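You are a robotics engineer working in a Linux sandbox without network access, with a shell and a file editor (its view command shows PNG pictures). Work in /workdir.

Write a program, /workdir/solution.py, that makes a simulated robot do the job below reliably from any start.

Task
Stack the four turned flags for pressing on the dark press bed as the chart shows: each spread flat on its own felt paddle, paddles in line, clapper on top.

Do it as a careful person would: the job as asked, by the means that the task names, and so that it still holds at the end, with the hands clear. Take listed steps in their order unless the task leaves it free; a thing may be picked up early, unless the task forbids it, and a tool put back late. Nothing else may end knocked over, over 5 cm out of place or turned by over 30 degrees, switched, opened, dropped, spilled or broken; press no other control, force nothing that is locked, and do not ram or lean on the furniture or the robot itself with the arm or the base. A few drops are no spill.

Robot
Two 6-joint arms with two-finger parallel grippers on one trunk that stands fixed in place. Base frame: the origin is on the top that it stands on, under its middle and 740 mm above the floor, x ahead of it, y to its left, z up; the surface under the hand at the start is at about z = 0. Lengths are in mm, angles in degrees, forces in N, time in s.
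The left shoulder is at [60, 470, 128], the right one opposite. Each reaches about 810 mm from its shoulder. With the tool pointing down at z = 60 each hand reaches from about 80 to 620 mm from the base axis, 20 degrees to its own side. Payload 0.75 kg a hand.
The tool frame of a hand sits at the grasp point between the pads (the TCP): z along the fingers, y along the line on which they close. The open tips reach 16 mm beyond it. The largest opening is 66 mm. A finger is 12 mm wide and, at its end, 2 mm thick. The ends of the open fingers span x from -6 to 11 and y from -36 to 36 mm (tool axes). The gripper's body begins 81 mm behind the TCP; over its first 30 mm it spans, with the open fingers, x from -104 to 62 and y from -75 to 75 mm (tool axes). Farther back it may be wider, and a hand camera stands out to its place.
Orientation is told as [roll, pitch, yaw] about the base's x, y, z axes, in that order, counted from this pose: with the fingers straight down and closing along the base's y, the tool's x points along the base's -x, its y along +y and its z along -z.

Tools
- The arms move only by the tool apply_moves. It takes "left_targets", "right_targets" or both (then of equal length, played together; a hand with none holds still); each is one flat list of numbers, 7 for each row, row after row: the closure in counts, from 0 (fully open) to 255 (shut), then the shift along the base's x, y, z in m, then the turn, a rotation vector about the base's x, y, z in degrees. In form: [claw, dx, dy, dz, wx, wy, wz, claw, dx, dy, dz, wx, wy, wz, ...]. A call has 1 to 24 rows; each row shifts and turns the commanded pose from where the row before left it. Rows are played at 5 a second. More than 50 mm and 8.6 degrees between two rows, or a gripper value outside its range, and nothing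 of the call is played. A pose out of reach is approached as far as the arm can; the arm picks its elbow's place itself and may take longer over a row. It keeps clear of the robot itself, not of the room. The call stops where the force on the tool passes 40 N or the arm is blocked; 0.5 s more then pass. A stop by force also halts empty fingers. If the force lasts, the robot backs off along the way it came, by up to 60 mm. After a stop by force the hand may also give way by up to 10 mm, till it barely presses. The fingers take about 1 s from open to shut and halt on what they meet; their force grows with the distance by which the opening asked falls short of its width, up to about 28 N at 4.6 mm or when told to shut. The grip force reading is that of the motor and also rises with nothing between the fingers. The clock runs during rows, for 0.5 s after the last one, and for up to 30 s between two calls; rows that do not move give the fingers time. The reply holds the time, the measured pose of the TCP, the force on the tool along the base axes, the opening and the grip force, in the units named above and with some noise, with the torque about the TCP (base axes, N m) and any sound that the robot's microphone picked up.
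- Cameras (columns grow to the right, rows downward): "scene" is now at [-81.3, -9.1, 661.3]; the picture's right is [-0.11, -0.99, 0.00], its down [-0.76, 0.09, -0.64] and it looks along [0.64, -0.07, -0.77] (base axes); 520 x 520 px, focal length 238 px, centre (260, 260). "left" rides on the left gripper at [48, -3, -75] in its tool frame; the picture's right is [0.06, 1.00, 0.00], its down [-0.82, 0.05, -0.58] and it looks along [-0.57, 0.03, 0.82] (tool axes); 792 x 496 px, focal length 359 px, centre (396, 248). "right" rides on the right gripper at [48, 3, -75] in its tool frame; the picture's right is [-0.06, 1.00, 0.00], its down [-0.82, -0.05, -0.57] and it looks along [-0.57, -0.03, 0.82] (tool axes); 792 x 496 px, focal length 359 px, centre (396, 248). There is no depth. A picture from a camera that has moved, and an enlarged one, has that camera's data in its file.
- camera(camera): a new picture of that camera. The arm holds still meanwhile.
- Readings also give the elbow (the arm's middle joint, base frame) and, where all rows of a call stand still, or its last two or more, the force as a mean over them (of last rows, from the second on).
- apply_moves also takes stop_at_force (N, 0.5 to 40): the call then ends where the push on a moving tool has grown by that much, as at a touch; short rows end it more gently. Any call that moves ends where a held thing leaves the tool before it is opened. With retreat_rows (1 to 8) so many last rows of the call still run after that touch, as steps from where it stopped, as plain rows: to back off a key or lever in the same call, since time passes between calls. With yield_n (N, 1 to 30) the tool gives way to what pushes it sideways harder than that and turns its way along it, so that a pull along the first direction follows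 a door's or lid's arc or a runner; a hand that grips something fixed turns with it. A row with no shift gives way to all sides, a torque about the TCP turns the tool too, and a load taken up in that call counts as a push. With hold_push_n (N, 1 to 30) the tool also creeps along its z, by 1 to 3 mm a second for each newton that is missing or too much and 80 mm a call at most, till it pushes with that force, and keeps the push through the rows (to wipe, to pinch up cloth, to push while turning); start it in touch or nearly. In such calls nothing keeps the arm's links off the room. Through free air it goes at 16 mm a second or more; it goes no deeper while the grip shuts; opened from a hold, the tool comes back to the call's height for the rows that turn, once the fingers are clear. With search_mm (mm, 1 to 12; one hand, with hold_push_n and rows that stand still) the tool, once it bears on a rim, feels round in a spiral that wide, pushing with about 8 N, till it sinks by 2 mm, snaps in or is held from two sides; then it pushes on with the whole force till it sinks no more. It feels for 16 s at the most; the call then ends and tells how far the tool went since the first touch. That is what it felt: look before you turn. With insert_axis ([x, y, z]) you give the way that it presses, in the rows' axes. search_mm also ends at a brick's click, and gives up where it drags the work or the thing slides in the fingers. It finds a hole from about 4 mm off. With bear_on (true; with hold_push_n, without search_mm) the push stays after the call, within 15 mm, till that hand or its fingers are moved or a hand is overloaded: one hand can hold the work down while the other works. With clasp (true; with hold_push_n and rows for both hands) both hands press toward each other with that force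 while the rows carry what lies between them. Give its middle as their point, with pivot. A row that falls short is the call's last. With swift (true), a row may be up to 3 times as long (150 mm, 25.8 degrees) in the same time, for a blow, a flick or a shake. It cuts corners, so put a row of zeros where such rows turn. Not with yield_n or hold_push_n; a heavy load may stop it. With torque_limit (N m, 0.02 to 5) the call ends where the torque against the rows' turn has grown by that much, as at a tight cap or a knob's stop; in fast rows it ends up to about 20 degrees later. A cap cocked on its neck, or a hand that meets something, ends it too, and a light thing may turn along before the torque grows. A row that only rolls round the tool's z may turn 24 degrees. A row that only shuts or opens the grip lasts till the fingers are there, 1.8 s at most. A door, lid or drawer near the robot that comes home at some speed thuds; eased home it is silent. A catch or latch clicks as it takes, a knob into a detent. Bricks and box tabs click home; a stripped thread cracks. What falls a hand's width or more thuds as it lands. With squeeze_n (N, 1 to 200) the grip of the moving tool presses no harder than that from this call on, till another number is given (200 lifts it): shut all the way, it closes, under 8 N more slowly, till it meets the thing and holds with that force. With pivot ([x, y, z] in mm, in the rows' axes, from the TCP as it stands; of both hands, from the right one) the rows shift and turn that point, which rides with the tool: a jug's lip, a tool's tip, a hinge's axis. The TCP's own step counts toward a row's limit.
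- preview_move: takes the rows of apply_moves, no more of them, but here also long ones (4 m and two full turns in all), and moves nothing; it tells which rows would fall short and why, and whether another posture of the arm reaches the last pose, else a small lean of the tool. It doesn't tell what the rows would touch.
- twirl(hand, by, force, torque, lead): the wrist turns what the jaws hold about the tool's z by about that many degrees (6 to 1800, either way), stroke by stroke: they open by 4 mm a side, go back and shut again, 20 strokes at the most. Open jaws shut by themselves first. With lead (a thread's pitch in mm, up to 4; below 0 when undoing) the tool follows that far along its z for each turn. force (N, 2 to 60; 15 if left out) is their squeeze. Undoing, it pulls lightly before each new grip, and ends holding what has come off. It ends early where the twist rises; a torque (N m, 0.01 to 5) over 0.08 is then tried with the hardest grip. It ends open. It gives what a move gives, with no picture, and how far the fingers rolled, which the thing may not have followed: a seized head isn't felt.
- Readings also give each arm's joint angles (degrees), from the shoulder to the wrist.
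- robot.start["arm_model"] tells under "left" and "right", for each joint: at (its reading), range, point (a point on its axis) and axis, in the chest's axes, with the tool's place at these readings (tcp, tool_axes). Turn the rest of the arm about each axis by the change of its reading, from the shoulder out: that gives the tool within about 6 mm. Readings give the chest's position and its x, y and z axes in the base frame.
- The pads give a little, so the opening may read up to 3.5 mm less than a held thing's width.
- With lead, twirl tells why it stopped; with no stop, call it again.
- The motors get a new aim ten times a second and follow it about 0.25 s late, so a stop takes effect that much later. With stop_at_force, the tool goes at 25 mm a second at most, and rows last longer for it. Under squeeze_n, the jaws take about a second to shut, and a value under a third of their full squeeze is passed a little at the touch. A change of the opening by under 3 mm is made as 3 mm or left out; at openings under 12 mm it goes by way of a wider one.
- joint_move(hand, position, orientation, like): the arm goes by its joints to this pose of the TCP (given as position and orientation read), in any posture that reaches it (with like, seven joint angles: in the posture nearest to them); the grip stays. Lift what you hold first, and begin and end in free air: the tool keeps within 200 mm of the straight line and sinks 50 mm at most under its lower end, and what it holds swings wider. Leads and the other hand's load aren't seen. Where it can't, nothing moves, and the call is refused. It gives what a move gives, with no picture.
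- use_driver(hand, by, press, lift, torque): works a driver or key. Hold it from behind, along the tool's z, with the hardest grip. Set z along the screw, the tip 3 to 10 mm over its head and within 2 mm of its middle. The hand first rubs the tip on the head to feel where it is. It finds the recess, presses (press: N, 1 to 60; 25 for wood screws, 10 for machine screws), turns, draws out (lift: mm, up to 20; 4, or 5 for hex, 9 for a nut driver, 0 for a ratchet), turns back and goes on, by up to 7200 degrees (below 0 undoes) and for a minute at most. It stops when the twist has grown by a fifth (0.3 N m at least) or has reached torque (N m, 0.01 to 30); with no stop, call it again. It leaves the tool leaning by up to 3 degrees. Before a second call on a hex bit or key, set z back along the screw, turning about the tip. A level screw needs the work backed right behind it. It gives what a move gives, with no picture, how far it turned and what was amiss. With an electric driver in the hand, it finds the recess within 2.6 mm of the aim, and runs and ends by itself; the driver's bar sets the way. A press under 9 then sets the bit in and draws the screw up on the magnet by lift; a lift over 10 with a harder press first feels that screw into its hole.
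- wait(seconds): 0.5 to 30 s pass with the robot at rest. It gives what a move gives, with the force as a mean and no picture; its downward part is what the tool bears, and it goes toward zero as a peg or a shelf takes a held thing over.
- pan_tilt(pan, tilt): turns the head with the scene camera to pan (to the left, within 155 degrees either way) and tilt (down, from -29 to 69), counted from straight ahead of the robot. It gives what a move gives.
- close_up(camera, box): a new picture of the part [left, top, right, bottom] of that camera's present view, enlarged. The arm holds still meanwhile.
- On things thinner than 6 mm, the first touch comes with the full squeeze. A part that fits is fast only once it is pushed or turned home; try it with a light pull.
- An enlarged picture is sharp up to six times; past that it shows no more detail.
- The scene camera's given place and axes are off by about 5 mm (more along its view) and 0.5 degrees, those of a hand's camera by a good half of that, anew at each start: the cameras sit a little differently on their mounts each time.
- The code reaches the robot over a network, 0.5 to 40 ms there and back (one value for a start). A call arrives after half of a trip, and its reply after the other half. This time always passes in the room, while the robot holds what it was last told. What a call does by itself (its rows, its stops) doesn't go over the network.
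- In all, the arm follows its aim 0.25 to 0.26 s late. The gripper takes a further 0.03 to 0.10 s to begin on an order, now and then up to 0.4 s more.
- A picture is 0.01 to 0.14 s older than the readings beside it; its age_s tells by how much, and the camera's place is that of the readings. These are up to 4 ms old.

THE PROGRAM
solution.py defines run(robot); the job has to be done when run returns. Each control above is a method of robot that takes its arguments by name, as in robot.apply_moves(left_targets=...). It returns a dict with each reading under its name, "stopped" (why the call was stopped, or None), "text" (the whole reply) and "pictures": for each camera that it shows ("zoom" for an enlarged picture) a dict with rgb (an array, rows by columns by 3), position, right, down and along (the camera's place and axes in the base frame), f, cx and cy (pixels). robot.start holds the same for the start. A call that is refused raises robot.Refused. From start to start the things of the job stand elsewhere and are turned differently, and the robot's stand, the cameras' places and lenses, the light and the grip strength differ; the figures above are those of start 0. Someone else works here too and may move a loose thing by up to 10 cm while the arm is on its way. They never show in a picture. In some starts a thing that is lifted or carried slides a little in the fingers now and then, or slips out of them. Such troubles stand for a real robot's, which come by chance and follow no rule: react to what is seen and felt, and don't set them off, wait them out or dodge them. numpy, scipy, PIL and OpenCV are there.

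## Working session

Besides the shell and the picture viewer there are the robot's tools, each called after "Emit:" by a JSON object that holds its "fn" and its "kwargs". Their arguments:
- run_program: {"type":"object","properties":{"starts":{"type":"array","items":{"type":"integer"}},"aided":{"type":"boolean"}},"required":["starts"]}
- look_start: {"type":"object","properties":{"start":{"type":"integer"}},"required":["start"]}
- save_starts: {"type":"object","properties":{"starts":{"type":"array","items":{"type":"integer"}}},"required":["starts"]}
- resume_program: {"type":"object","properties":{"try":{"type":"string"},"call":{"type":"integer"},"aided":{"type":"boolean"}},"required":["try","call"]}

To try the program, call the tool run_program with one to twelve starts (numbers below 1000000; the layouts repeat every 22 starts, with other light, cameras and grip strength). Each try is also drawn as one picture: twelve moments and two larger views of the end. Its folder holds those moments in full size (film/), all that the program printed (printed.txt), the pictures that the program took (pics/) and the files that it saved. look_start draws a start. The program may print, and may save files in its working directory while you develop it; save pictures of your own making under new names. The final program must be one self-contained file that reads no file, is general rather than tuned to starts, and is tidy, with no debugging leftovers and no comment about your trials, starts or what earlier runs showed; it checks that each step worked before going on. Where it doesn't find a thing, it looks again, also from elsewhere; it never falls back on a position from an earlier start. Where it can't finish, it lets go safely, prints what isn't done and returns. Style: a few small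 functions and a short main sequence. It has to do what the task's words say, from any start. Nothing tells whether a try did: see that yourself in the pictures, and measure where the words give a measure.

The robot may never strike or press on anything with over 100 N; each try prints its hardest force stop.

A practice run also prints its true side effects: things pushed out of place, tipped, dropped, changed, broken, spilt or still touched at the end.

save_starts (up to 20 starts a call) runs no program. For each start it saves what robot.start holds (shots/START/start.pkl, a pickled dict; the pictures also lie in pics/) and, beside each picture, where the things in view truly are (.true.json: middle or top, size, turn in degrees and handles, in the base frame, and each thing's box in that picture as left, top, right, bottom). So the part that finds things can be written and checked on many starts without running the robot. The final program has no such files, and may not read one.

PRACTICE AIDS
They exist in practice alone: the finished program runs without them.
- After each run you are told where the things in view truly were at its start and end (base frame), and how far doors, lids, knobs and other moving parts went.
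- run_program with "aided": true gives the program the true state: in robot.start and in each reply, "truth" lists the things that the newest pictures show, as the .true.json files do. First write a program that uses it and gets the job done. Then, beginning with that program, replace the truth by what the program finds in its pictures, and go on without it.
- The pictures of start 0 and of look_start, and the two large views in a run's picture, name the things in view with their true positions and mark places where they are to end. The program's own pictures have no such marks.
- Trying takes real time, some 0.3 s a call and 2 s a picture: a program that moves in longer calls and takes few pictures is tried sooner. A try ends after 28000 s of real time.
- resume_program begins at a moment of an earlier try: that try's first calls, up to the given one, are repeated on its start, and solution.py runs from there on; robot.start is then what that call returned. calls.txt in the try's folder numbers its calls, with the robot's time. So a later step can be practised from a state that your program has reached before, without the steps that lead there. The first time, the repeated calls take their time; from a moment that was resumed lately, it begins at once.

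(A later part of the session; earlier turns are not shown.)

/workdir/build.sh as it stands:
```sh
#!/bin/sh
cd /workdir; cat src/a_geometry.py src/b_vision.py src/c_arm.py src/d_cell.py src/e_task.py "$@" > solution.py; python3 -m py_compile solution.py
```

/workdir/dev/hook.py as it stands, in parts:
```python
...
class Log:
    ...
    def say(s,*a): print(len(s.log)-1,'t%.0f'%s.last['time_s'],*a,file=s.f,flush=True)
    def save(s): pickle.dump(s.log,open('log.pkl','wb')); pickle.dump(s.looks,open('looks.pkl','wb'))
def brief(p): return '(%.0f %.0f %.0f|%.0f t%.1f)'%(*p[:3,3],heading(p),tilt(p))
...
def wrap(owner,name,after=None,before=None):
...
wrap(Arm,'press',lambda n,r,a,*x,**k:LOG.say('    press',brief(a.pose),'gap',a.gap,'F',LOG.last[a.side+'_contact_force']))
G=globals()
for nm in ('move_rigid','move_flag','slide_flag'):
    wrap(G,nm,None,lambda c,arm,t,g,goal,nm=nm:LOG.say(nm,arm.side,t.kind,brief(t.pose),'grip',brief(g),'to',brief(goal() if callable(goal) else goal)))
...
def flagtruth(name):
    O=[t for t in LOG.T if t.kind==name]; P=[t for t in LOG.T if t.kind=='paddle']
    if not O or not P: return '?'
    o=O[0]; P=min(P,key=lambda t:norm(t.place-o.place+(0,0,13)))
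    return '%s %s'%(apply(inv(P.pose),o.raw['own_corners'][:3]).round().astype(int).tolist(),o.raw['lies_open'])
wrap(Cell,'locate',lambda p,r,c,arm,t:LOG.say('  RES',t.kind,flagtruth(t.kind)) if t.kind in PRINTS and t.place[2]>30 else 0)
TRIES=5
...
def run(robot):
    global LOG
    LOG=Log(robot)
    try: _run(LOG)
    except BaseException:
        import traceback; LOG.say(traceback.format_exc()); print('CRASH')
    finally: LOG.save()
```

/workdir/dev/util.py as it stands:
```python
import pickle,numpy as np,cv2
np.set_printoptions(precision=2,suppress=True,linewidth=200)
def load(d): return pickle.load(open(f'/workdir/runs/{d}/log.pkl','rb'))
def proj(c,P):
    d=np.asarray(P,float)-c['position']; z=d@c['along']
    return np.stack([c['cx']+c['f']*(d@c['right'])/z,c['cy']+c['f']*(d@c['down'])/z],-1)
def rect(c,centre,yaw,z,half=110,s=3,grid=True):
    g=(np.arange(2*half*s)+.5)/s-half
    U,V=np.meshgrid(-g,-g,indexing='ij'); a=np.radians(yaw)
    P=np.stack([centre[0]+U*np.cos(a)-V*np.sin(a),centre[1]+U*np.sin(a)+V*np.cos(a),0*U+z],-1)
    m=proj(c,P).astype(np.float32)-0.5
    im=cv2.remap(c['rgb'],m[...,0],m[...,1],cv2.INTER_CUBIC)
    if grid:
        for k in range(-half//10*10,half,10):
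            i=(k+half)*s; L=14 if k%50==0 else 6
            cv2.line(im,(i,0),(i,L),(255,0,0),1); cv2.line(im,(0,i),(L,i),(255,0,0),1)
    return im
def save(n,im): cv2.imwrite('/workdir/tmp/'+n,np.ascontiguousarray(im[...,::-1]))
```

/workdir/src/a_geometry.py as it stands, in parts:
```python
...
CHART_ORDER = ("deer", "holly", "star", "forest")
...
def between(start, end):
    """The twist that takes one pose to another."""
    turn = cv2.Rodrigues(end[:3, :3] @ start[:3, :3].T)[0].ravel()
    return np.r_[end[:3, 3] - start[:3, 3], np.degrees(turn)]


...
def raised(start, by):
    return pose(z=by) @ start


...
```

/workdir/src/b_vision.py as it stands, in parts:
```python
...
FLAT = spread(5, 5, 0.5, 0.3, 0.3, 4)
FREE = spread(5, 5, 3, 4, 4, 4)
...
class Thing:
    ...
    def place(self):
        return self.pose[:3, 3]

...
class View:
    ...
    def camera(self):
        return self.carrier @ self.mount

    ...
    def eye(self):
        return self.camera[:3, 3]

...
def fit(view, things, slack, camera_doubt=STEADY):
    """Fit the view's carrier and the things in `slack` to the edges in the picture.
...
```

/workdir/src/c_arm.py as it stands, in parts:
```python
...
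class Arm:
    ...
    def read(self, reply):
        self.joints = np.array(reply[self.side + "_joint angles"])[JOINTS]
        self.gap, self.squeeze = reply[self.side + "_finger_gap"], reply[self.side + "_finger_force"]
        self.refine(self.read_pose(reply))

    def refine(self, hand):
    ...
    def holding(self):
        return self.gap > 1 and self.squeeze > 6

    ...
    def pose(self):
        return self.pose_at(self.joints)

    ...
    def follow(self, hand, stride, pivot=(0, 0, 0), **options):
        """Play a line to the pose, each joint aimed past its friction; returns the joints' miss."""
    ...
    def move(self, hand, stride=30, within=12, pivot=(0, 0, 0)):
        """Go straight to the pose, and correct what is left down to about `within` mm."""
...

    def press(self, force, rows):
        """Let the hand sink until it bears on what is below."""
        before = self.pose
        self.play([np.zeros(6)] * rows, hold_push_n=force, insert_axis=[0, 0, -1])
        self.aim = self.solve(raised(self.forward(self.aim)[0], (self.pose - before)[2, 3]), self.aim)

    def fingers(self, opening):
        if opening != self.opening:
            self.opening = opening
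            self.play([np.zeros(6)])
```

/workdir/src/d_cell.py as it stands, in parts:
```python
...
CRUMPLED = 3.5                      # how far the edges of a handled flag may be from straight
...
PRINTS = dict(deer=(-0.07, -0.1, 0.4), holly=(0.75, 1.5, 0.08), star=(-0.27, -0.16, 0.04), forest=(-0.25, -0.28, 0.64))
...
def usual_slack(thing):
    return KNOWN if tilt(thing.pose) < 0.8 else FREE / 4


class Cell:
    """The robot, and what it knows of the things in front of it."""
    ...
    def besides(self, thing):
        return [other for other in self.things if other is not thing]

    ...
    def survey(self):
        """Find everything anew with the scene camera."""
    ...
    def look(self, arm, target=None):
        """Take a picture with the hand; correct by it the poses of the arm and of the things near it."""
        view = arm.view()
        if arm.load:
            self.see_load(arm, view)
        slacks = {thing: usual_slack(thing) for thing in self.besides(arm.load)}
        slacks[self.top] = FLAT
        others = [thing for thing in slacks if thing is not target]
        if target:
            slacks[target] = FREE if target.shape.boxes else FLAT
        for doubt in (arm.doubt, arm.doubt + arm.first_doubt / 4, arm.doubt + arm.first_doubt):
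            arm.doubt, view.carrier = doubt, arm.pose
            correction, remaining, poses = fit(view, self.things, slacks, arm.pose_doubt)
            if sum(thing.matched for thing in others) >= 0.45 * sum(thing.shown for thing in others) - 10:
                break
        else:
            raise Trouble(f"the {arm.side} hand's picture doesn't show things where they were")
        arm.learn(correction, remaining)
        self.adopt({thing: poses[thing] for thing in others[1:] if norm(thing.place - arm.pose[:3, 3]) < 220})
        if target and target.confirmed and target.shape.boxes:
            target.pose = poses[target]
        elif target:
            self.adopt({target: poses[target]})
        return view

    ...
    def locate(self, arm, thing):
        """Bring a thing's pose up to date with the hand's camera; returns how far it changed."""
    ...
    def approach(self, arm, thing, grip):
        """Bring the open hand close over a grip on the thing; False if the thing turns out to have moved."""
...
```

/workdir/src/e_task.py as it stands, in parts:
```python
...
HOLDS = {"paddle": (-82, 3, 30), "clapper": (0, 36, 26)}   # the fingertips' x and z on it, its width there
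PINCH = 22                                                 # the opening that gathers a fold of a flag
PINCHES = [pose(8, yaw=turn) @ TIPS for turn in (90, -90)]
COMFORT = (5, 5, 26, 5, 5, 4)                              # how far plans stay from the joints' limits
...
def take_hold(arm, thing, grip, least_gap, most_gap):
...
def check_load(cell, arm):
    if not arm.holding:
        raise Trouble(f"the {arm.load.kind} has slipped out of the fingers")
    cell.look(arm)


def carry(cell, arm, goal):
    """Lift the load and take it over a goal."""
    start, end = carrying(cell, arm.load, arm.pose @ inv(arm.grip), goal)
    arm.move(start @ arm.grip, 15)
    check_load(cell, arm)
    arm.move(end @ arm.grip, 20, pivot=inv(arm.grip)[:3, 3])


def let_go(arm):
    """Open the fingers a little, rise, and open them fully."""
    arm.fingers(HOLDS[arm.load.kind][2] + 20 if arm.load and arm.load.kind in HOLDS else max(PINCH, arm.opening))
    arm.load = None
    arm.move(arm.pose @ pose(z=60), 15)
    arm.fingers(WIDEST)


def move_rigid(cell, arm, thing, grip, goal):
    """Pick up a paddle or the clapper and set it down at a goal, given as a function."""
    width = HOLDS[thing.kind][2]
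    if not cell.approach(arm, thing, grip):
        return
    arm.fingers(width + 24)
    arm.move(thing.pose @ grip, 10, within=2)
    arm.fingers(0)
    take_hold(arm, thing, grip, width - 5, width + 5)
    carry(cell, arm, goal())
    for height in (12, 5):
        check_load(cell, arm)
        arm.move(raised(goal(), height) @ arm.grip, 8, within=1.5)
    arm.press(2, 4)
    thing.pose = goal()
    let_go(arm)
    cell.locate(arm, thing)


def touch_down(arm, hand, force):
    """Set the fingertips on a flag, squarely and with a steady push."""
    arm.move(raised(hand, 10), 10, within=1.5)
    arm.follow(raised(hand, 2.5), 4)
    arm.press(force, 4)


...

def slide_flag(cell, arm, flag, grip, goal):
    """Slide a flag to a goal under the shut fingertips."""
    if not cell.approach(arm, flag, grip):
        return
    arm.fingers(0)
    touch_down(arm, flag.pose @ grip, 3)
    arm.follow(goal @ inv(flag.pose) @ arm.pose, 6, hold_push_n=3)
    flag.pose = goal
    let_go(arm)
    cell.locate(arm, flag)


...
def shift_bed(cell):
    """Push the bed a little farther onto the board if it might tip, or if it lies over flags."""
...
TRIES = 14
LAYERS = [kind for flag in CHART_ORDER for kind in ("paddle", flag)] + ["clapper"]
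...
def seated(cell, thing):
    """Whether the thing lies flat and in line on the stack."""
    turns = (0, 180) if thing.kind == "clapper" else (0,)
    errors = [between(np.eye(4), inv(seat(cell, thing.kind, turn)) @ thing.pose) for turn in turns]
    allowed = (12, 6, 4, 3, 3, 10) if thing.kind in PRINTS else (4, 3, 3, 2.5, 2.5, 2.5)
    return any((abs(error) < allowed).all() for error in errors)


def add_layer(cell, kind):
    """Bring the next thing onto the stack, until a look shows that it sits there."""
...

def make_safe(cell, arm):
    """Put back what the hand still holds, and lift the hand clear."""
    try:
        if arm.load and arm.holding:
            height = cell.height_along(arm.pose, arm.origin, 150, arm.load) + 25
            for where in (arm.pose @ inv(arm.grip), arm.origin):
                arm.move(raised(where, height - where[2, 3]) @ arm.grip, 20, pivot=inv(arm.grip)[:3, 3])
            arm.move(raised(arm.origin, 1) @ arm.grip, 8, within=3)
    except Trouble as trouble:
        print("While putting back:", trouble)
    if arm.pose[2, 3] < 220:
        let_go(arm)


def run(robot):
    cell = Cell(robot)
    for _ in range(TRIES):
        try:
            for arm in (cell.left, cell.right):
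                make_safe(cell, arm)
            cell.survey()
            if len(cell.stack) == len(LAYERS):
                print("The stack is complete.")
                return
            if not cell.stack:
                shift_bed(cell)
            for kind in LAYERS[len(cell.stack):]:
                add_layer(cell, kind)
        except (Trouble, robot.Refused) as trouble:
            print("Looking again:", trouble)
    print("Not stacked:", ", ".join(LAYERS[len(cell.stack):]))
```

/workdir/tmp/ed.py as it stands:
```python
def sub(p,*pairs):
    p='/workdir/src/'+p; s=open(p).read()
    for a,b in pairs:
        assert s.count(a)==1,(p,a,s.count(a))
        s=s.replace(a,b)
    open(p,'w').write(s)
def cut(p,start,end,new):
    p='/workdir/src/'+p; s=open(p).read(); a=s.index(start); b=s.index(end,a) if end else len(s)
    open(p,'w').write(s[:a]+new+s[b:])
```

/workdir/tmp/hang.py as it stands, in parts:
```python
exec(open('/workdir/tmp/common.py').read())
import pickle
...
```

```bash
cd /workdir && sed -n 1,75p runs/022_start5/dev.txt | cut -c1-190
```

```text
1 t1     move l (340 450 290|0 t0.0) n1 [-0.2 -1.5 -6.6 -0.1  1.3 -0.2] F [7. 1. 3.]
2 t2     move r (340 -450 290|0 t0.0) n1 [-0.1  0.2 -6.3 -0.1  1.   0.1] F [6. 1. 4.]
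7 t4 survey stack 0 boa(345 28 -0|-0 t0.0) bed(311 -314 12|3 t0.0) pad(305 194 12|-0 t0.0) pad(304 63 12|-0 t0.0) pad(305 324 12|-0 t0.0) pad(301 -96 12|-21 t0.0) cla(452 55 12|170 t0.0) dee
8 t19     move r (317 -434 111|93 t0.0) n1 [ 0.3  0.4 -0.9 -0.2  0.2 -0.1] F [ 1. -1.  4.]
9 t19   look r [ 3.7 -0.2 -2.   1.5  0.4 -2.7] 266/282 bed 107/124 (312 -316 11|3 t1.1) err[1 -3 0|-0] T1 
10 t20     move r (318 -437 61|93 t0.0) n1 [-1.1 -0.3 -2.1 -0.3 -0.2  0.1] F [ 0. -1.  4.]
11 t20   look r [ 1.4  0.3  0.2  0.1  0.1 -0. ] 31/31 bed 102/104 (311 -315 11|3 t1.2) err[0 -2 -0|-0] T1 
12 t21     move r (317 -435 36|93 t0.0) n1 [-0.5  0.4 -1.1 -0.2 -0.2 -0. ] F [ 0. -1.  4.]
16 t26     move r (314 -378 36|93 t0.0) n4 [-0.4 -2.3 -0.4  0.   0.3  0.3] F [  2. -15.  -4.]
18 t28     move r (315 -393 36|93 t0.0) n2 [ 0.8 -6.2 -1.3 -1.2 -0.  -1.6] F [ 0. -1. -6.]
19 t30     move r (314 -388 97|95 t1.2) n1 [ 1.  -0.6  0.2 -0.1 -0.   0. ] F [ 1.  0. -5.]
20 t34     move r (340 -450 290|0 t0.0) n1 [ 1.4 -1.9  0.9 -0.7  0.2 -1. ] F [-3. -0. -2.]
23 t34 survey stack 0 boa(345 28 -0|-0 t0.0) bed(313 -275 12|0 t0.0) pad(304 335 12|0 t0.0) pad(299 -84 12|-21 t0.0) pad(304 205 12|0 t0.0) pad(303 75 12|-0 t0.0) cla(451 66 12|169 t0.0) dee
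23 t34 move_rigid right paddle (299 -84 12|-21 t0.0) grip (-82 0 19|0 t0.0) to (322 -275 36|0 t0.0)
24 t43     move r (223 -54 106|-21 t0.0) n1 [-0.1 -0.4  1.3 -0.2 -0.2 -0.5] F [-2. -8. -1.]
25 t43   look r [-1.7 -0.3  2.8 -0.5 -0.   0.1] 235/251 paddle 161/180 (300 -84 11|-21 t0.2) err[1 -1 -1|-0] T0 
26 t45     move r (223 -54 56|-21 t0.0) n1 [ 0.4  0.1 -0.4  0.2  0.3 -0.4] F [1. 0. 3.]
27 t45   look r [-0.1  0.1  0.1  0.   0.1  0. ] 96/96 paddle 151/170 (299 -84 11|-21 t0.3) err[1 -1 -1|-0] T0 
29 t47     move r (222 -54 31|-21 t0.0) n1 [-0.1 -0.3  1.1  0.   0.2  0.1] F [1. 1. 3.]
30 t48   hold gap 29.2
31 t49     move r (222 -54 73|-21 t0.1) n1 [ 0.9  0.1  5.7  0.3 -0.5  0.1] F [ 0.  1. -6.]
32 t49   look r [-0.5  0.3 -0.5  0.   0.   0. ] 69/69 paddle 28/28 (298 -84 50|-21 t0.4) err[-0 -2 1|-0] T1 
32 t49   grip change [-0.4 -0.  -0.2  0.   0.1 -0.1] gap 29.2
33 t52     move r (239 -276 73|0 t0.1) n1 [-0.6 -0.9 -4.2 -0.4  0.2  0.3] F [ 4.  6. -3.]
34 t52   look r [-1.8 -2.7 -2.9 -0.1  0.  -0. ] 79/88 paddle 28/28 (323 -275 61|-0 t0.5) err[2 -1 2|-0] T1 
34 t52   grip change [-0. -0. -0. -0. -0.  0.] gap 29.2
36 t54     move r (240 -279 65|-0 t0.1) n2 [-0.2  0.1 -0.9 -0.1  0.  -0.2] F [ 0. -0.  4.]
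37 t54   look r [-0.1 -0.4 -0.1 -0.   0.  -0. ] 67/80 paddle 28/28 (323 -279 49|-0 t0.1) err[0 -3 -2|-0] T0 
37 t54   grip change [-0.  0.  0.  0. -0.  0.] gap 29.2
38 t55     move r (240 -279 58|-0 t0.1) n1 [-0.1 -0.2 -0.5  0.1 -0.2  0.3] F [0. 0. 3.]
39 t56     press (240 -279 55|-1 t0.3) gap 29.2 F [1.2, 0.4, 3.4]
41 t59     move r (240 -279 114|-1 t0.1) n1 [ 0.6 -0.7 -0.4 -0.4  0.1 -0.2] F [ 1.  1. -5.]
43 t60   look r [-0.7  1.2  2.8  0.3 -0.1 -0.1] 184/222 paddle 162/176 (323 -279 35|-1 t0.6) err[0 -2 -0|0] T1 
43 t60   seated False [-0.1 -5.1  0.   0.   0.  -0.3]
43 t60 move_rigid right paddle (323 -279 36|-1 t0.0) grip (-82 0 19|0 t0.0) to (323 -274 36|-0 t0.0)
44 t61     move r (241 -278 130|-1 t0.0) n1 [ 0.   0.5 -0.2  0.   0.5 -0.1] F [ 1.  1. -4.]
45 t61   look r [-0.3  0.2  0.4  0.1  0.1 -0.1] 207/242 paddle 179/180 (324 -279 35|-1 t0.7) err[1 -2 0|0] T1 
46 t62     move r (241 -278 80|-1 t0.0) n1 [ 0.3 -0.5 -1.   0.2 -0.   0. ] F [0. 1. 3.]
47 t62   look r [ 0.1 -0.2  1.  -0.   0.1  0. ] 168/200 paddle 149/169 (323 -278 36|-1 t0.7) err[-0 -1 1|0] T1 
49 t65     move r (241 -278 55|-1 t0.0) n1 [-0.5  0.3 -0.2  0.1 -0.1  0.1] F [0. 0. 3.]
50 t66   hold gap 29.2
51 t67     move r (241 -278 75|-1 t0.2) n1 [ 0.4  0.4  1.1 -0.   0.1  0. ] F [-0.  1. -6.]
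52 t67   look r [ 0.  -0.5 -1.3  0.  -0.   0. ] 78/90 paddle 28/28 (323 -279 56|-0 t0.5) err[1 -2 2|1] T1 
52 t67   grip change [-0.2 -0.1 -0.3 -0.   0.7 -0.2] gap 29.2
53 t68     move r (241 -273 74|-0 t0.7) n1 [-0.5  0.4  0.2 -0.  -0.2  0.2] F [-4. -4. -2.]
54 t68   look r [-0.5 -0.6 -0.5  0.   0.   0. ] 76/90 paddle 28/28 (323 -274 56|-0 t0.2) err[-0 -1 1|1] T1 
54 t68   grip change [-0.  0.  0. -0.  0. -0.] gap 29.2
55 t69     move r (240 -275 66|-0 t0.7) n1 [ 0.6  0.2  0.1  0.  -0.1  0.2] F [1. 0. 3.]
56 t69   look r [-0.2 -0.5 -0.5  0.1  0.  -0.1] 79/87 paddle 28/28 (321 -276 48|-1 t0.2) err[0 -2 -0|0] T1 
56 t69   grip change [ 0.  0. -0.  0. -0.  0.] gap 29.2
57 t70     move r (241 -276 59|-0 t0.7) n1 [ 0.5 -0.1 -0.3  0.1  0.1 -0. ] F [-0.  1.  3.]
58 t71     press (241 -276 56|-0 t0.6) gap 29.2 F [0.6, 0.5, 2.7]
60 t74     move r (241 -276 116|-0 t0.7) n1 [ 0.2 -0.3 -0.9 -0.2  0.1 -0.3] F [ 0.  2. -5.]
62 t74   look r [-0.3  0.7  1.4  0.1  0.  -0.1] 192/224 paddle 176/176 (323 -277 35|-0 t0.7) err[1 -2 0|-0] T1 
62 t74   seated False [ 0.1 -3.2  0.   0.   0.   0. ]
62 t74 move_rigid right paddle (322 -277 36|-0 t0.0) grip (-82 0 19|0 t0.0) to (322 -274 36|-0 t0.0)
63 t76     move r (240 -276 130|-0 t0.0) n1 [-1.   0.1 -0.5 -0.2  0.1 -0.1] F [ 1. -0. -5.]
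64 t76   look r [-0.1 -0.1  0.7  0.   0.1 -0.1] 206/240 paddle 180/180 (323 -276 35|-0 t0.9) err[1 -1 0|-0] T1 
65 t77     move r (241 -276 80|-0 t0.0) n1 [-0.1  0.3 -1.2  0.1 -0.1  0.2] F [ 1. -0.  4.]
66 t77   look r [ 0.2 -0.2  0.7  0.1  0.1 -0. ] 169/200 paddle 147/167 (322 -276 36|-0 t0.6) err[0 -1 1|-0] T1 
68 t79     move r (240 -276 55|-0 t0.0) n1 [-0.1  0.3  0.3  0.3 -0.4  0.1] F [1. 1. 5.]
69 t80   hold gap 29.2
70 t81     move r (240 -276 73|-0 t0.2) n1 [ 0.3 -0.2  1.3 -0.  -0.   0. ] F [ 1.  1. -6.]
71 t81   look r [-0.1 -1.  -2.7  0.  -0.1  0.1] 81/89 paddle 29/29 (322 -276 56|0 t0.4) err[-0 -1 3|0] T1 
71 t81   grip change [ 0.  -0.2 -0.1 -0.   0.7 -0.4] gap 29.2
72 t82     move r (241 -272 73|-1 t0.7) n1 [ 0.   0.3  0.7 -0.   0.2  0. ] F [-3. -4. -2.]
73 t82   look r [-0.2 -0.4  0.1  0.   0.  -0.1] 76/90 paddle 29/29 (322 -273 56|-0 t0.2) err[0 -2 -0|-0] T1 
73 t82   grip change [ 0.  0.  0.  0. -0.  0.] gap 29.2
74 t83     move r (240 -276 65|-1 t0.6) n1 [ 0.7 -0.4 -0.8  0.1 -0.   0.2] F [-0.  1.  3.]
75 t83   look r [-0.   0.  -0.2  0.1  0.  -0. ] 78/87 paddle 29/29 (321 -276 49|-0 t0.1) err[0 -1 -0|1] T1 
75 t83   grip change [-0. -0. -0.  0. -0.  0.] gap 29.2
76 t84     move r (240 -276 58|-1 t0.6) n1 [-0.1  0.1 -0.  -0.  -0.   0.2] F [1. 0. 4.]
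77 t86     press (241 -276 54|-1 t0.7) gap 29.2 F [-1.7, 0.8, 2.3]
79 t88     move r (241 -277 114|-0 t0.8) n1 [ 1.  -0.1 -0.4 -0.1  0.1 -0.3] F [ 0.  2. -5.]
81 t89   look r [-0.1  1.2  1.7  0.1 -0.1 -0.1] 188/221 paddle 164/176 (323 -276 35|-0 t0.7) err[1 -1 0|1] T1 
```

```bash
cd /workdir && cat > tmp/p1.py <<'EOF'
import sys; sys.path.insert(0,'/workdir/tmp')
from ed import *
sub('c_arm.py',
("""        self.gap, self.squeeze = reply[self.side + "_finger_gap"], reply[self.side + "_finger_force"]
""","""        self.gap, self.squeeze = reply[self.side + "_finger_gap"], reply[self.side + "_finger_force"]
        self.support = reply[self.side + "_contact_force"][2]
"""),
("return self.gap > 1 and self.squeeze > 6","return self.gap > 0.9 and self.squeeze > 1.2"),
('''    def press(self, force, rows):
        """Let the hand sink until it bears on what is below."""
''','''    def touch_down(self, hand, force):
        """Sink onto a pose in short steps until something bears the hand, then push steadily."""
        self.move(raised(hand, 11), 8, within=1.5)
        free = min(self.support, 5)
        for height in range(6, -11, -2):
            self.follow(raised(hand, height), 4)
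            if self.support > max(free, 3) + 3:
                break
        self.press(force, 4)

    def press(self, force, rows):
        """Hold a steady push on what is below."""
'''))
sub('d_cell.py',
("""        slacks = {thing: usual_slack(thing) for thing in self.besides(arm.load)}
        slacks[self.top] = FLAT
        others = [thing for thing in slacks if thing is not target]
        if target:
            slacks[target] = FREE if target.shape.boxes else FLAT
""","""        slacks = {thing: usual_slack(thing) for thing in self.besides(arm.load) if thing.give < CRUMPLED}
        slacks[self.top] = FLAT
        others = [thing for thing in slacks if thing is not target]
        if target in slacks:
            slacks[target] = FREE if target.shape.boxes else FLAT
"""),
("""        if target and target.confirmed and target.shape.boxes:
""","""        if target and target not in slacks:    # a handled flag has shrunk: it is no measure of distance
            poses = fit(view, self.things, {target: FLAT})[2]
        if target and target.confirmed and target.shape.boxes:
"""))
sub('e_task.py',
("PINCH = 22 ","PINCH = 30 "),("pose(8, yaw=turn)","pose(10, yaw=turn)"))
cut('e_task.py','def move_rigid','def slide_flag','''def set_down(cell, arm, goal):
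    """Carry the load to a goal, given as a function, and leave it there. A flag lands tip first."""
    thing = arm.load
    carry(cell, arm, goal() @ pose(-30 * (thing.kind in PRINTS)))
    check_load(cell, arm)
    if thing.kind in PRINTS:
        arm.move(goal() @ pose(6, z=20) @ arm.grip, 8, within=2.5)
        arm.follow(raised(goal(), 2) @ arm.grip, 4)
    else:
        arm.move(raised(goal(), 14) @ arm.grip, 8, within=1.5)
        check_load(cell, arm)
        arm.touch_down(raised(goal(), -2) @ arm.grip, 2)
    thing.pose = goal()
    let_go(arm)
    cell.locate(arm, thing)


def move_rigid(cell, arm, thing, grip, goal):
    """Pick up a paddle or the clapper and set it down at a goal."""
    width = HOLDS[thing.kind][2]
    if cell.approach(arm, thing, grip):
        arm.fingers(width + 24)
        arm.move(thing.pose @ grip, 10, within=2)
        arm.fingers(0)
        take_hold(arm, thing, grip, width - 5, width + 5)
        set_down(cell, arm, goal)


def move_flag(cell, arm, flag, grip, goal):
    """Pinch up a fold of a flag and lay the flag down at a goal."""
    if cell.approach(arm, flag, grip):
        arm.fingers(PINCH)
        arm.touch_down(flag.pose @ grip, 5)
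        arm.opening, flag.give = 0, CRUMPLED
        arm.press(5, 5)
        take_hold(arm, flag, grip, 0.8, 10)
        set_down(cell, arm, goal)


''')
sub('e_task.py',
("    touch_down(arm, flag.pose @ grip, 3)\n","    arm.touch_down(flag.pose @ grip, 3)\n"),
("""    allowed = (12, 6, 4, 3, 3, 10) if thing.kind in PRINTS else (4, 3, 3, 2.5, 2.5, 2.5)
""","""    shift, turn = ((12, 8), 15) if thing.kind in PRINTS else ((12, 12), 6) if cell.top is cell.bed else ((5, 4), 3)
    allowed = (*shift, 4, 3, 3, turn)
"""))
cut('e_task.py','def make_safe',None,'''def make_safe(cell, arm):
    """Put back what the hand still holds, and lift the hand clear."""
    origin = arm.origin
    try:
        if arm.load and arm.holding:
            set_down(cell, arm, lambda: origin)
    except Trouble as trouble:
        print("While putting back:", trouble)
        if arm.load and arm.holding:
            arm.press(2, 20)
    if arm.pose[2, 3] < 220:
        let_go(arm)


def run(robot):
    cell = Cell(robot)
    for tries_left in reversed(range(TRIES)):
        try:
            for arm in (cell.left, cell.right):
                make_safe(cell, arm)
            cell.survey()
            if len(cell.stack) == len(LAYERS) or not tries_left:
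                break
            if not cell.stack:
                shift_bed(cell)
            for kind in LAYERS[len(cell.stack):]:
                add_layer(cell, kind)
        except (Trouble, robot.Refused) as trouble:
            print("Looking again:", trouble)
    missing = LAYERS[len(cell.stack):]
    print("Not stacked: " + ", ".join(missing) if missing else "The stack is complete.")
''')
EOF
python3 tmp/p1.py && sed -i 's/^TRIES=5/TRIES=6/' dev/hook.py && python3 - <<'EOF'
p='/workdir/dev/hook.py'; s=open(p).read()
s=s.replace("G=globals()\n","wrap(Arm,'follow',lambda n,r,a,h,st,*x,**k:LOG.say('      step',brief(h),between(a.pose,h)[:3],'Fz',a.support) if st==4 else 0)\nG=globals()\n")
s=s.replace("LOG.say('  RES',t.kind,flagtruth(t.kind))","LOG.say('  RES',t.kind,flagtruth(t.kind),'%d/%d'%(t.matched,t.shown))")
s=s.replace("    finally: LOG.save()","""    finally:
        LOG.camera(camera='scene'); P=sorted([t for t in LOG.T if t.kind in('paddle','clapper')],key=lambda t:t.place[2])
        LOG.say('END',*['%s%s'%(t.kind[0],between(np.eye(4),inv(P[0].pose)@t.pose)[[0,1,2,5]].round().astype(int)) for t in P[1:]],*[n+flagtruth(n) for n in CHART_ORDER]); LOG.save()""")
open(p,'w').write(s)
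EOF
cat > tmp/sum.sh <<'EOF'
#!/bin/bash
# brief account of runs
for d in /workdir/runs/$1*; do echo "== $(basename $d)"; grep -E "RES|xx|!!|Error|hold gap [0-9]\.|seated False|slide_|shift" $d/dev.txt | grep -v "xx add_layer\|xx move_flag\|xx move_rigid" | uniq -f2 | cut -c1-${2:-120} | head -${3:-30}; grep DONE $d/dev.txt | tail -1; grep END $d/dev.txt; done
EOF
./build.sh dev/hook.py
```

```text
(no output)
```

Emit:
{"fn": "run_program", "kwargs": {"starts": [2,3,5,7], "aided": true}}

```text
start 2: the program ran to its end; ended at 331 s after 290 calls; force stops 0; side effects: none; picture: runs/024_start2/film.png
truly, at the start (base frame, mm): felt paddle middle [210.0, -53.0, 19.0], turned 84.0 degrees; felt paddle middle [281.0, 72.0, 19.0], turned -91.0 degrees; felt paddle middle [258.0, 206.0, 19.0], turned -77.0 degrees; felt paddle middle [218.0, 374.0, 19.0], turned -81.0 degrees; turned deer flag middle [394.0, -505.0, 1.0], its own corners [[420.0, -543.0, 1.0], [420.0, -467.0, 1.0], [320.0, -505.0, 1.0], [320.0, -505.0, 1.0]], 100% lying open; turned holly flag middle [267.0, -396.0, 1.0], its own corners [[291.0, -435.0, 1.0], [294.0, -360.0, 1.0], [193.0, -393.0, 0.0], [193.0, -393.0, 0.0]], 100% lying open; turned star flag middle [395.0, -394.0, 1.0], its own corners [[422.0, -432.0, 1.0], [420.0, -356.0, 1.0], [322.0, -394.0, 0.0], [322.0, -394.0, 0.0]], 100% lying open; turned forest flag middle [259.0, -521.0, 1.0], its own corners [[272.0, -565.0, 1.0], [295.0, -493.0, 1.0], [189.0, -500.0, 0.0], [189.0, -500.0, 0.0]], 100% lying open; wooden clapper middle [445.0, 3.0, 40.0], turned -1.0 degrees; dark press bed middle [326.0, -260.0, 24.0], turned 49.0 degrees; blue project board middle [341.0, 35.0, 6.0], turned -91.0 degrees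; pressing chart middle [625.0, 47.0, 133.0], turned -91.0 degrees
truly, at the end (base frame, mm): felt paddle middle [319.0, -255.0, 43.0], turned -132.0 degrees; felt paddle middle [317.0, -253.0, 56.0], turned -131.0 degrees; felt paddle middle [315.0, -249.0, 69.0], turned -130.0 degrees; felt paddle middle [218.0, 374.0, 19.0], turned -81.0 degrees; turned star flag middle [350.0, -278.0, 77.0], its own corners [[339.0, -318.0, 75.0], [394.0, -267.0, 75.0], [296.0, -239.0, 75.0], [296.0, -239.0, 75.0]], 100% lying open; turned forest flag middle [259.0, -521.0, 1.0], its own corners [[272.0, -565.0, 1.0], [295.0, -493.0, 1.0], [189.0, -500.0, 0.0], [189.0, -500.0, 0.0]], 100% lying open; wooden clapper middle [445.0, 3.0, 40.0], turned -1.0 degrees; dark press bed middle [326.0, -260.0, 24.0], turned 49.0 degrees
Looking again: the left arm fell short of [166. 371.  54.]
Looking again: the left arm fell short of [166. 371.  54.]
Looking again: the left arm fell short of [166. 371.  54.]
Looking again: the left arm fell short of [166. 371.  54.]
Looking again: the left arm fell short of [166. 371.  54.]
Not stacked: paddle, forest, clapper

start 3: the program ran to its end; ended at 476 s after 359 calls; force stops 1, the hardest at 40 N; side effects: none; picture: runs/024_start3/film.png
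truly, at the start (base frame, mm): felt paddle middle [286.0, -41.0, 19.0], turned -91.0 degrees; felt paddle middle [287.0, 89.0, 19.0], turned -91.0 degrees; felt paddle middle [228.0, 219.0, 19.0], turned 83.0 degrees; felt paddle middle [247.0, 400.0, 19.0], turned 5.0 degrees; turned deer flag middle [394.0, -505.0, 1.0], its own corners [[420.0, -543.0, 1.0], [420.0, -467.0, 1.0], [320.0, -505.0, 1.0], [320.0, -505.0, 1.0]], 100% lying open; turned holly flag middle [267.0, -396.0, 1.0], its own corners [[291.0, -435.0, 1.0], [294.0, -360.0, 1.0], [194.0, -393.0, 0.0], [194.0, -393.0, 0.0]], 100% lying open; turned star flag middle [395.0, -394.0, 1.0], its own corners [[422.0, -432.0, 1.0], [421.0, -356.0, 1.0], [322.0, -394.0, 0.0], [322.0, -394.0, 0.0]], 100% lying open; turned forest flag middle [259.0, -521.0, 1.0], its own corners [[272.0, -564.0, 1.0], [296.0, -493.0, 1.0], [189.0, -499.0, 0.0], [189.0, -499.0, 0.0]], 100% lying open; wooden clapper middle [451.0, 117.0, 40.0], turned 83.0 degrees; dark press bed middle [315.0, -247.0, 24.0], turned 14.0 degrees; blue project board middle [347.0, 53.0, 6.0], turned -91.0 degrees; pressing chart middle [625.0, 50.0, 133.0], turned -90.0 degrees
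truly, at the end (base frame, mm): felt paddle middle [311.0, -247.0, 43.0], turned -76.0 degrees; felt paddle middle [303.0, -248.0, 56.0], turned -76.0 degrees; felt paddle middle [471.0, -252.0, 33.0], turned -127.0 degrees; felt paddle middle [247.0, 400.0, 19.0], turned 6.0 degrees; turned holly flag middle [378.0, -261.0, 63.0], its own corners [[372.0, -305.0, 59.0], [421.0, -250.0, 59.0], [323.0, -216.0, 62.0], [323.0, -216.0, 62.0]], 100% lying open; turned star flag middle [541.0, -290.0, 18.0], its own corners [[536.0, -331.0, 7.0], [576.0, -268.0, 0.0], [483.0, -257.0, 37.0], [483.0, -257.0, 37.0]], 95% lying open; turned forest flag middle [259.0, -521.0, 1.0], its own corners [[272.0, -564.0, 1.0], [296.0, -493.0, 1.0], [189.0, -499.0, 0.0], [189.0, -499.0, 0.0]], 100% lying open; wooden clapper middle [451.0, 117.0, 40.0], turned 83.0 degrees; dark press bed middle [316.0, -246.0, 24.0], turned 14.0 degrees
Looking again: the holly is not where it was
Looking again: the fingers didn't get hold of the paddle
Looking again: no hand can take the paddle
Looking again: the right arm was stopped: stopped in row 2 (right hand): the force on the tool passed its limit at 40 N (the readings are from after the stop); the commanded pose is now the measured one
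Looking again: no hand can take the paddle
Not stacked: paddle, deer, paddle, holly, paddle, star, paddle, forest, clapper

start 5: the program ran to its end; ended at 427 s after 363 calls; force stops 0; side effects: none; picture: runs/024_start5/film.png
truly, at the start (base frame, mm): felt paddle middle [283.0, -87.0, 19.0], turned -111.0 degrees; felt paddle middle [286.0, 65.0, 19.0], turned -90.0 degrees; felt paddle middle [287.0, 195.0, 19.0], turned -90.0 degrees; felt paddle middle [287.0, 325.0, 19.0], turned -90.0 degrees; turned deer flag middle [394.0, -505.0, 1.0], its own corners [[420.0, -543.0, 1.0], [420.0, -467.0, 1.0], [320.0, -505.0, 1.0], [320.0, -505.0, 1.0]], 100% lying open; turned holly flag middle [267.0, -396.0, 1.0], its own corners [[291.0, -435.0, 1.0], [294.0, -360.0, 1.0], [193.0, -393.0, 0.0], [193.0, -393.0, 0.0]], 100% lying open; turned star flag middle [395.0, -394.0, 1.0], its own corners [[422.0, -432.0, 1.0], [420.0, -356.0, 1.0], [322.0, -394.0, 0.0], [322.0, -394.0, 0.0]], 100% lying open; turned forest flag middle [259.0, -521.0, 1.0], its own corners [[272.0, -565.0, 1.0], [295.0, -493.0, 1.0], [189.0, -500.0, 0.0], [189.0, -500.0, 0.0]], 100% lying open; wooden clapper middle [451.0, 56.0, 40.0], turned -101.0 degrees; dark press bed middle [311.0, -313.0, 23.0], turned -87.0 degrees
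truly, at the end (base frame, mm): felt paddle middle [305.0, -274.0, 42.0], turned -91.0 degrees; felt paddle middle [306.0, -274.0, 55.0], turned -90.0 degrees; felt paddle middle [304.0, -273.0, 68.0], turned -91.0 degrees; felt paddle middle [304.0, -273.0, 81.0], turned -91.0 degrees; wooden clapper middle [322.0, -274.0, 116.0], turned 89.0 degrees; dark press bed middle [313.0, -268.0, 23.0], turned -90.0 degrees
Looking again: the press bed is not to be seen
Looking again: the press bed is not to be seen
Looking again: the press bed is not to be seen
Looking again: the press bed is not to be seen
Looking again: the press bed is not to be seen
The stack is complete.

start 7: the program ran to its end; ended at 7 s after 23 calls; force stops 0; side effects: none; picture: runs/024_start7/film.png
truly, at the start (base frame, mm): felt paddle middle [232.0, -32.0, 19.0], turned 89.0 degrees; felt paddle middle [277.0, 102.0, 19.0], turned -89.0 degrees; felt paddle middle [206.0, 231.0, 19.0], turned 95.0 degrees; felt paddle middle [266.0, 418.0, 19.0], turned 96.0 degrees; turned deer flag middle [394.0, -505.0, 1.0], its own corners [[420.0, -543.0, 1.0], [420.0, -467.0, 1.0], [320.0, -505.0, 1.0], [320.0, -505.0, 1.0]], 100% lying open; turned holly flag middle [267.0, -396.0, 1.0], its own corners [[291.0, -435.0, 1.0], [294.0, -360.0, 1.0], [194.0, -393.0, 0.0], [194.0, -393.0, 0.0]], 100% lying open; turned star flag middle [395.0, -394.0, 1.0], its own corners [[422.0, -432.0, 1.0], [421.0, -356.0, 1.0], [322.0, -394.0, 0.0], [322.0, -394.0, 0.0]], 100% lying open; turned forest flag middle [259.0, -521.0, 1.0], its own corners [[272.0, -564.0, 1.0], [296.0, -493.0, 1.0], [189.0, -499.0, 0.0], [189.0, -499.0, 0.0]], 100% lying open; wooden clapper middle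 [440.0, 118.0, 40.0], turned 22.0 degrees; dark press bed middle [378.0, -262.0, 24.0], turned -162.0 degrees
truly, at the end (base frame, mm): felt paddle middle [232.0, -32.0, 19.0], turned 89.0 degrees; felt paddle middle [277.0, 102.0, 19.0], turned -89.0 degrees; felt paddle middle [206.0, 231.0, 19.0], turned 95.0 degrees; felt paddle middle [266.0, 418.0, 19.0], turned 96.0 degrees; turned deer flag middle [394.0, -505.0, 1.0], its own corners [[420.0, -543.0, 1.0], [420.0, -467.0, 1.0], [320.0, -505.0, 1.0], [320.0, -505.0, 1.0]], 100% lying open; turned holly flag middle [267.0, -396.0, 1.0], its own corners [[291.0, -435.0, 1.0], [294.0, -360.0, 1.0], [194.0, -393.0, 0.0], [194.0, -393.0, 0.0]], 100% lying open; turned star flag middle [395.0, -394.0, 1.0], its own corners [[422.0, -432.0, 1.0], [421.0, -356.0, 1.0], [322.0, -394.0, 0.0], [322.0, -394.0, 0.0]], 100% lying open; turned forest flag middle [259.0, -521.0, 1.0], its own corners [[272.0, -564.0, 1.0], [296.0, -493.0, 1.0], [189.0, -499.0, 0.0], [189.0, -499.0, 0.0]], 100% lying open; wooden clapper middle [440.0, 118.0, 40.0], turned 22.0 degrees; dark press bed middle [378.0, -262.0, 24.0], turned -162.0 degrees
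Looking again: the board is not to be seen
Looking again: the board is not to be seen
Looking again: the board is not to be seen
Looking again: the board is not to be seen
Looking again: the board is not to be seen
Looking again: the board is not to be seen
Not stacked: paddle, deer, paddle, holly, paddle, star, paddle, forest, clapper
```

```bash
cd /workdir && tmp/sum.sh 024 150 24; grep -n -B14 -m1 "fell short" runs/024_start2/dev.txt | cut -c1-170
```

```text
== 024_start2
43 t55   hold gap 4.0
53 t68   RES deer [[45, -37, 14], [51, 35, 18], [-36, 4, 13]] 0.99 44/66
79 t94   seated False [ 3.9  0.8  4.7 -0.3 -4.5  0. ]
118 t136   hold gap 2.5
128 t148   RES holly [[48, -37, 17], [48, 35, 14], [-38, 1, 13]] 1.0 38/68
179 t204   seated False [ 1.1  2.8  4.1  0.1 -4.3  1.2]
218 t245   hold gap 2.8
228 t257   RES star [[41, -35, 26], [49, 40, 26], [-43, -3, 26]] 1.0 35/68
236 t267   xx move the left arm fell short of [166. 371.  54.]
228 t257 DONE star 6
290 t328 END c[ 148 -402    0   80] p[  -5 -651   24  -51] p[  -7 -649   37  -50] p[  -8 -644   50  -49] deer? holly? star[[41, -35, 26], [49, 40, 26], [-43, -3, 26]] 1.0 forest[[155, -262, -35], [123, -193, -35], [49, -269, -36]] 1.0
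== 024_start3
46 t51   hold gap 2.1
56 t65   RES deer [[37, -37, 15], [46, 31, 13], [-43, -1, 12]] 0.96 41/68
94 t112   hold gap 6.2
104 t126   xx locate the holly is not where it was
115 t154   seated False [-24.1  15.3   0.3  -0.    0.  139.2]
117 t159   RES holly [[47, -35, 13], [48, 36, 16], [-40, 3, 13]] 0.97 26/68
188 t246   hold gap 3.1
199 t261   RES star [[46, -37, 15], [47, 37, 13], [-47, -6, 13]] 1.0 60/68
207 t275   xx take_hold the fingers didn't get hold of the paddle
217 t283   seated False [-18.3   2.6   0.    0.    0.    9.9]
241 t344   seated False [-1.9 -0.8 11.8  0.2  0.1  0.1]
267 t364   seated False [ 0.5 -1.  11.8  0.5 -0.3  0.3]
290 t383   seated False [ 1.3 -0.3 11.8  0.4 -0.2  0.2]
314 t402   seated False [-0.1 -0.2 11.8  0.7  0.2  0.4]
333 t416 !! stopped in row 2 (right hand): the force on the tool passed its limit at 40 N (the readings are from after the stop); the commanded pose i
333 t416   xx follow the right arm was stopped: stopped in row 2 (right hand): the force on the tool passed its limit at 40 N (the readings are from a
199 t261 DONE star 6
359 t434 END c[-321 -173    0   77] p[-702 -168   14 -133] p[-666  -14   24  -82] p[-666   -6   37  -82] deer? holly[[27, -71, 23], [88, -30, 23], [1, 27, 26]] 1.0 star[[81, -24, -19], [75, 50, -26], [-5, 3, 11]] 0.95 forest[[-125, -299, -48], [-84, -236, -48], [-189, -216, -49]] 1.0
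== 024_start5
62 t81   hold gap 3.4
72 t94   RES deer [[49, -34, 12], [48, 38, 14], [-47, 0, 12]] 1.0 56/68
108 t139   hold gap 3.4
118 t151   RES holly [[49, -37, 12], [50, 36, 14], [-46, -1, 12]] 1.0 64/68
178 t222   hold gap 2.2
188 t235   RES star [[56, -32, 14], [41, 39, 13], [-41, -19, 13]] 1.0 55/68
188 t235   seated False [ 4.9 -2.7  0.   0.   0.  15.1]
190 t236   RES star [[56, -32, 14], [41, 39, 13], [-41, -19, 13]] 1.0 50/68
192 t238   RES star [[56, -32, 14], [41, 39, 13], [-41, -19, 13]] 1.0 43/58
199 t247   hold gap 2.2
209 t258   RES star [[45, -40, 13], [53, 33, 14], [-39, 1, 16]] 1.0 43/68
275 t332   hold gap 1.6
285 t346   RES forest [[42, -37, 12], [59, 26, 25], [-40, 20, 13]] 1.0 40/61
350 t424   xx survey the press bed is not to be seen
345 t421 DONE clapper 9
363 t424 END p[ 1  0 13  1] p[-1  1 26  0] p[-1  1 39  0] c[ -1   0  53 180] deer? holly? star? forest?
== 024_start7
7 t4   xx survey the board is not to be seen
23 t4 END p[ -79 -135    0 -178] p[  30 -261    0    6] p[ -26 -448    0    7] c[-223 -154    0  -67] deer[[-215, 508, -11], [-214, 432, -11], [-114, 471, -11]] 1.0 holly[[-84, 402, -11], [-86, 327, -11], [14, 362, -12]] 1.0 star[[-215, 397, -11], [-213, 321, -11], [-114, 360, -12]] 1.0 forest[[-67, 531, -11], [-90, 460, -11], [17, 468, -12]] 1.0
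229-222 t250   look r [-0.6 -2.4 -0.8  0.2  0.1  0.1] 303/367 star 58/61 (313 -249 140|-40 t0.3) err[-10 -3 1|19] T 0.62
230-222 t250   grip change [0. 0. 0. 0. 0. 0.] gap 2.8
231-223 t252     move r (351 -280 112|50 t0.6) n1 [ 0.4 -1.8 -1.3 -0.1  0.   0.1] F [0. 1. 4.]
232-224 t254       step (347 -276 94|50 t0.6) [-0.9  1.  -2. ] Fz 3.2
233-226 t256     move r (347 -277 154|50 t0.7) n1 [ 0.1  0.5  1.1 -0.1  0.  -0.2] F [-0.  0. -5.]
234-228 t257   look r [-0.7 -1.  -0.3 -0.3 -0.1  0.1] 438/521 star 35/68 (337 -268 73|-40 t0.0) err[-6 6 -1|-3] T 1.0
235-228 t257   RES star [[41, -35, 26], [49, 40, 26], [-43, -3, 26]] 1.0 35/68
236-228 t257   seated True [12.   2.8  0.2 -0.   0.   6.7]
237-228 t257 DONE star 6
238-228 t257 move_rigid left paddle (236 382 12|8 t0.0) grip (-80 0 19|0 t24.0) to (282 0 12|-0 t0.0)
239-229 t261     move r (340 -450 290|0 t0.0) n1 [ 0.6  0.9 -1.3  0.1  0.5 -0.3] F [ 0.  0. -5.]
240-230 t263     move l (186 375 100|8 t24.0) n1 [-1.6  0.  -4.   0.4  0.4 -0.2] F [1. 1. 5.]
241-231 t263   look l [-1.1  0.2  1.8 -0.1  0.   0. ] 157/242 paddle 174/174 (235 381 11|8 t0.4) err[-0 4 -1|-1] T0 
242-235 t266     move l (166 371 70|8 t24.0) n4 [ -8.9  -1.5 -16.3   0.3   0.2  -0.4] F [-0.  0.  4.]
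243:236 t267   xx move the left arm fell short of [166. 371.  54.]
```

View /workdir/runs/024_start5/film.png

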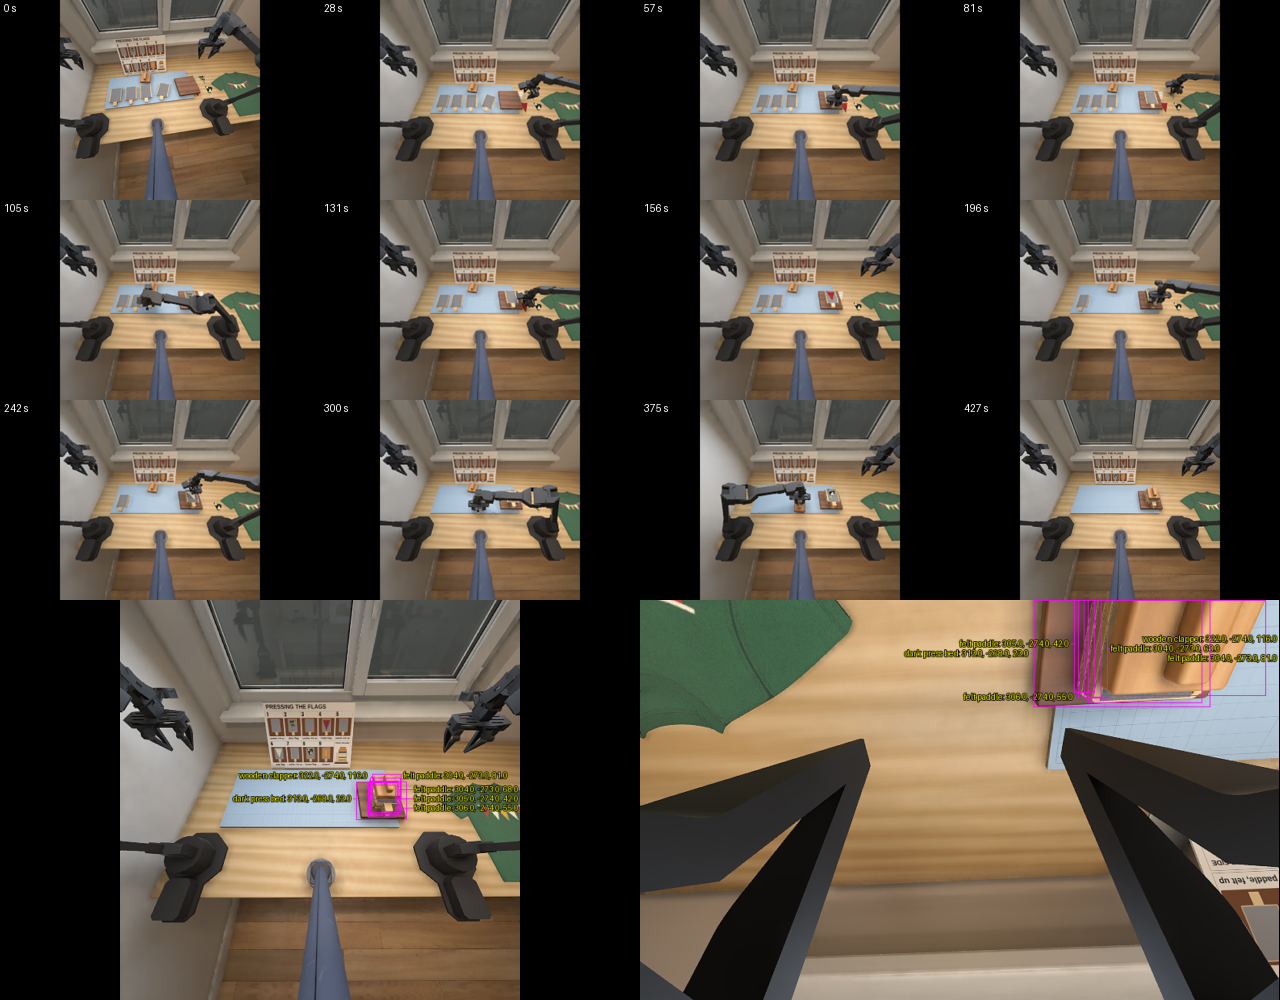

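```bash
cd /workdir && cat tmp/show.py tmp/crop.py; python3 - <<'EOF'
import pickle
L=pickle.load(open('runs/024_start2/log.pkl','rb'))
print(L[236][2]['text'][:900])
EOF
python3 - <<'EOF'
import pickle,cv2,numpy as np
ims=[]
for run,calls in (('024_start2',(53,128,228)),('024_start3',(56,104,199)),('024_start5',(72,188,285))):
    L=pickle.load(open(f'/workdir/runs/{run}/log.pkl','rb'))
    ims.append(np.hstack([list(L[c][2]['pictures'].values())[0]['rgb'][60:400,190:600] for c in calls]))
cv2.imwrite('/workdir/tmp/a.png',np.vstack(ims)[...,::-1])
EOF
```

```text
# usage: show.py run cols scale call...
exec(open('/workdir/tmp/common.py').read())
import pickle
run_,cols,sc=sys.argv[1],int(sys.argv[2]),float(sys.argv[3]); L=load(run_); K={k['call']:k for k in pickle.load(open(f'/workdir/runs/{run_}/looks.pkl','rb'))}; ims=[]
for c in sys.argv[4:]:
    raw=c.endswith('r'); c=int(c.strip('r')); P=list(L[c][2]['pictures'].values())[0]; im=P['rgb'].copy()
    if c in K and not raw:
        k=K[c]; v=View(P,k['carrier'],k['mount'])
        for f in moving_parts(k['gap']): v.mask(apply(k['carrier'],f))
        T=[Thing(a,b) for a,b,_,_ in k['things']]
        for t,(_,_,m,s) in zip(T,k['things']): t.matched,t.shown=m,s
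        im=draw(v,im,T); cv2.drawContours(im,cv2.findContours(np.uint8(v.clear),cv2.RETR_LIST,cv2.CHAIN_APPROX_SIMPLE)[0],-1,(0,255,0),1)
    im=cv2.resize(im,(int(792*sc),int(496*sc)),interpolation=cv2.INTER_AREA); cv2.putText(im,str(c),(5,20),0,.7,(255,255,0),2); ims.append(im)
ims+=[ims[0]*0]*(-len(ims)%cols)
save('a.png',np.vstack([np.hstack(ims[i:i+cols]) for i in range(0,len(ims),cols)]))
# usage: crop.py run cols x0 y0 x1 y1 scale call...
import sys; sys.path.insert(0,'/workdir/dev')
from util import load,save
import cv2,numpy as np
L=load(sys.argv[1]); cols=int(sys.argv[2]); x0,y0,x1,y1=map(int,sys.argv[3:7]); sc=float(sys.argv[7]); ims=[]
for c in sys.argv[8:]:
    im=cv2.resize(list(L[int(c)][2]['pictures'].values())[0]['rgb'][y0:y1,x0:x1],None,fx=sc,fy=sc,interpolation=cv2.INTER_CUBIC); cv2.putText(im,c,(5,20),0,.7,(255,255,0),2); ims.append(im)
ims+=[ims[0]*0]*(-len(ims)%cols)
save('a.png',np.vstack([np.hstack(ims[i:i+cols]) for i in range(0,len(ims),cols)]))
time_s: 267.2
left_position: [177.9, 373.8, 77.9]
left_orientation: [1.6, 22.6, 4.1]
left_contact_force: [0.1, -0.3, 3.7]
left_ft_torque: [0.14, 0.2, -0.09]
left_finger_gap: 66.0
left_finger_force: 0.1
left_joint angles: [26.3, -16.8, 0.0, 141.3, 10.1, 76.2, 25.8]
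left_elbow: [33.0, 483.1, 432.1]
left hand out of reach, approached as far as the arm can: row 2 (row 2: the arm would meet the robot's body; short by 16.0 mm and 0.0 degrees)
right_position: [346.9, -455.1, 294.0]
right_orientation: [-1.2, 1.3, -2.6]
right_contact_force: [3.0, -0.5, -2.6]
right_ft_torque: [-0.07, -0.13, -0.01]
right_finger_gap: 65.8
right_finger_force: 0.1
right_joint angles: [3.7, -11.5, 0.0, 90.1, -1.1, 103.0, 6.0]
right_elbow: [58.0, -470.0, 433.9]
left joints allow a turn about the tool's z of: [90.0, 0.0]
chest position: [0.0, -0.0, 128.0]
chest axes: [[1.0, 0.0, 0.0], [0.0, 1.0, 0.0], [0.0, 0.0, 1.0]]
he
```

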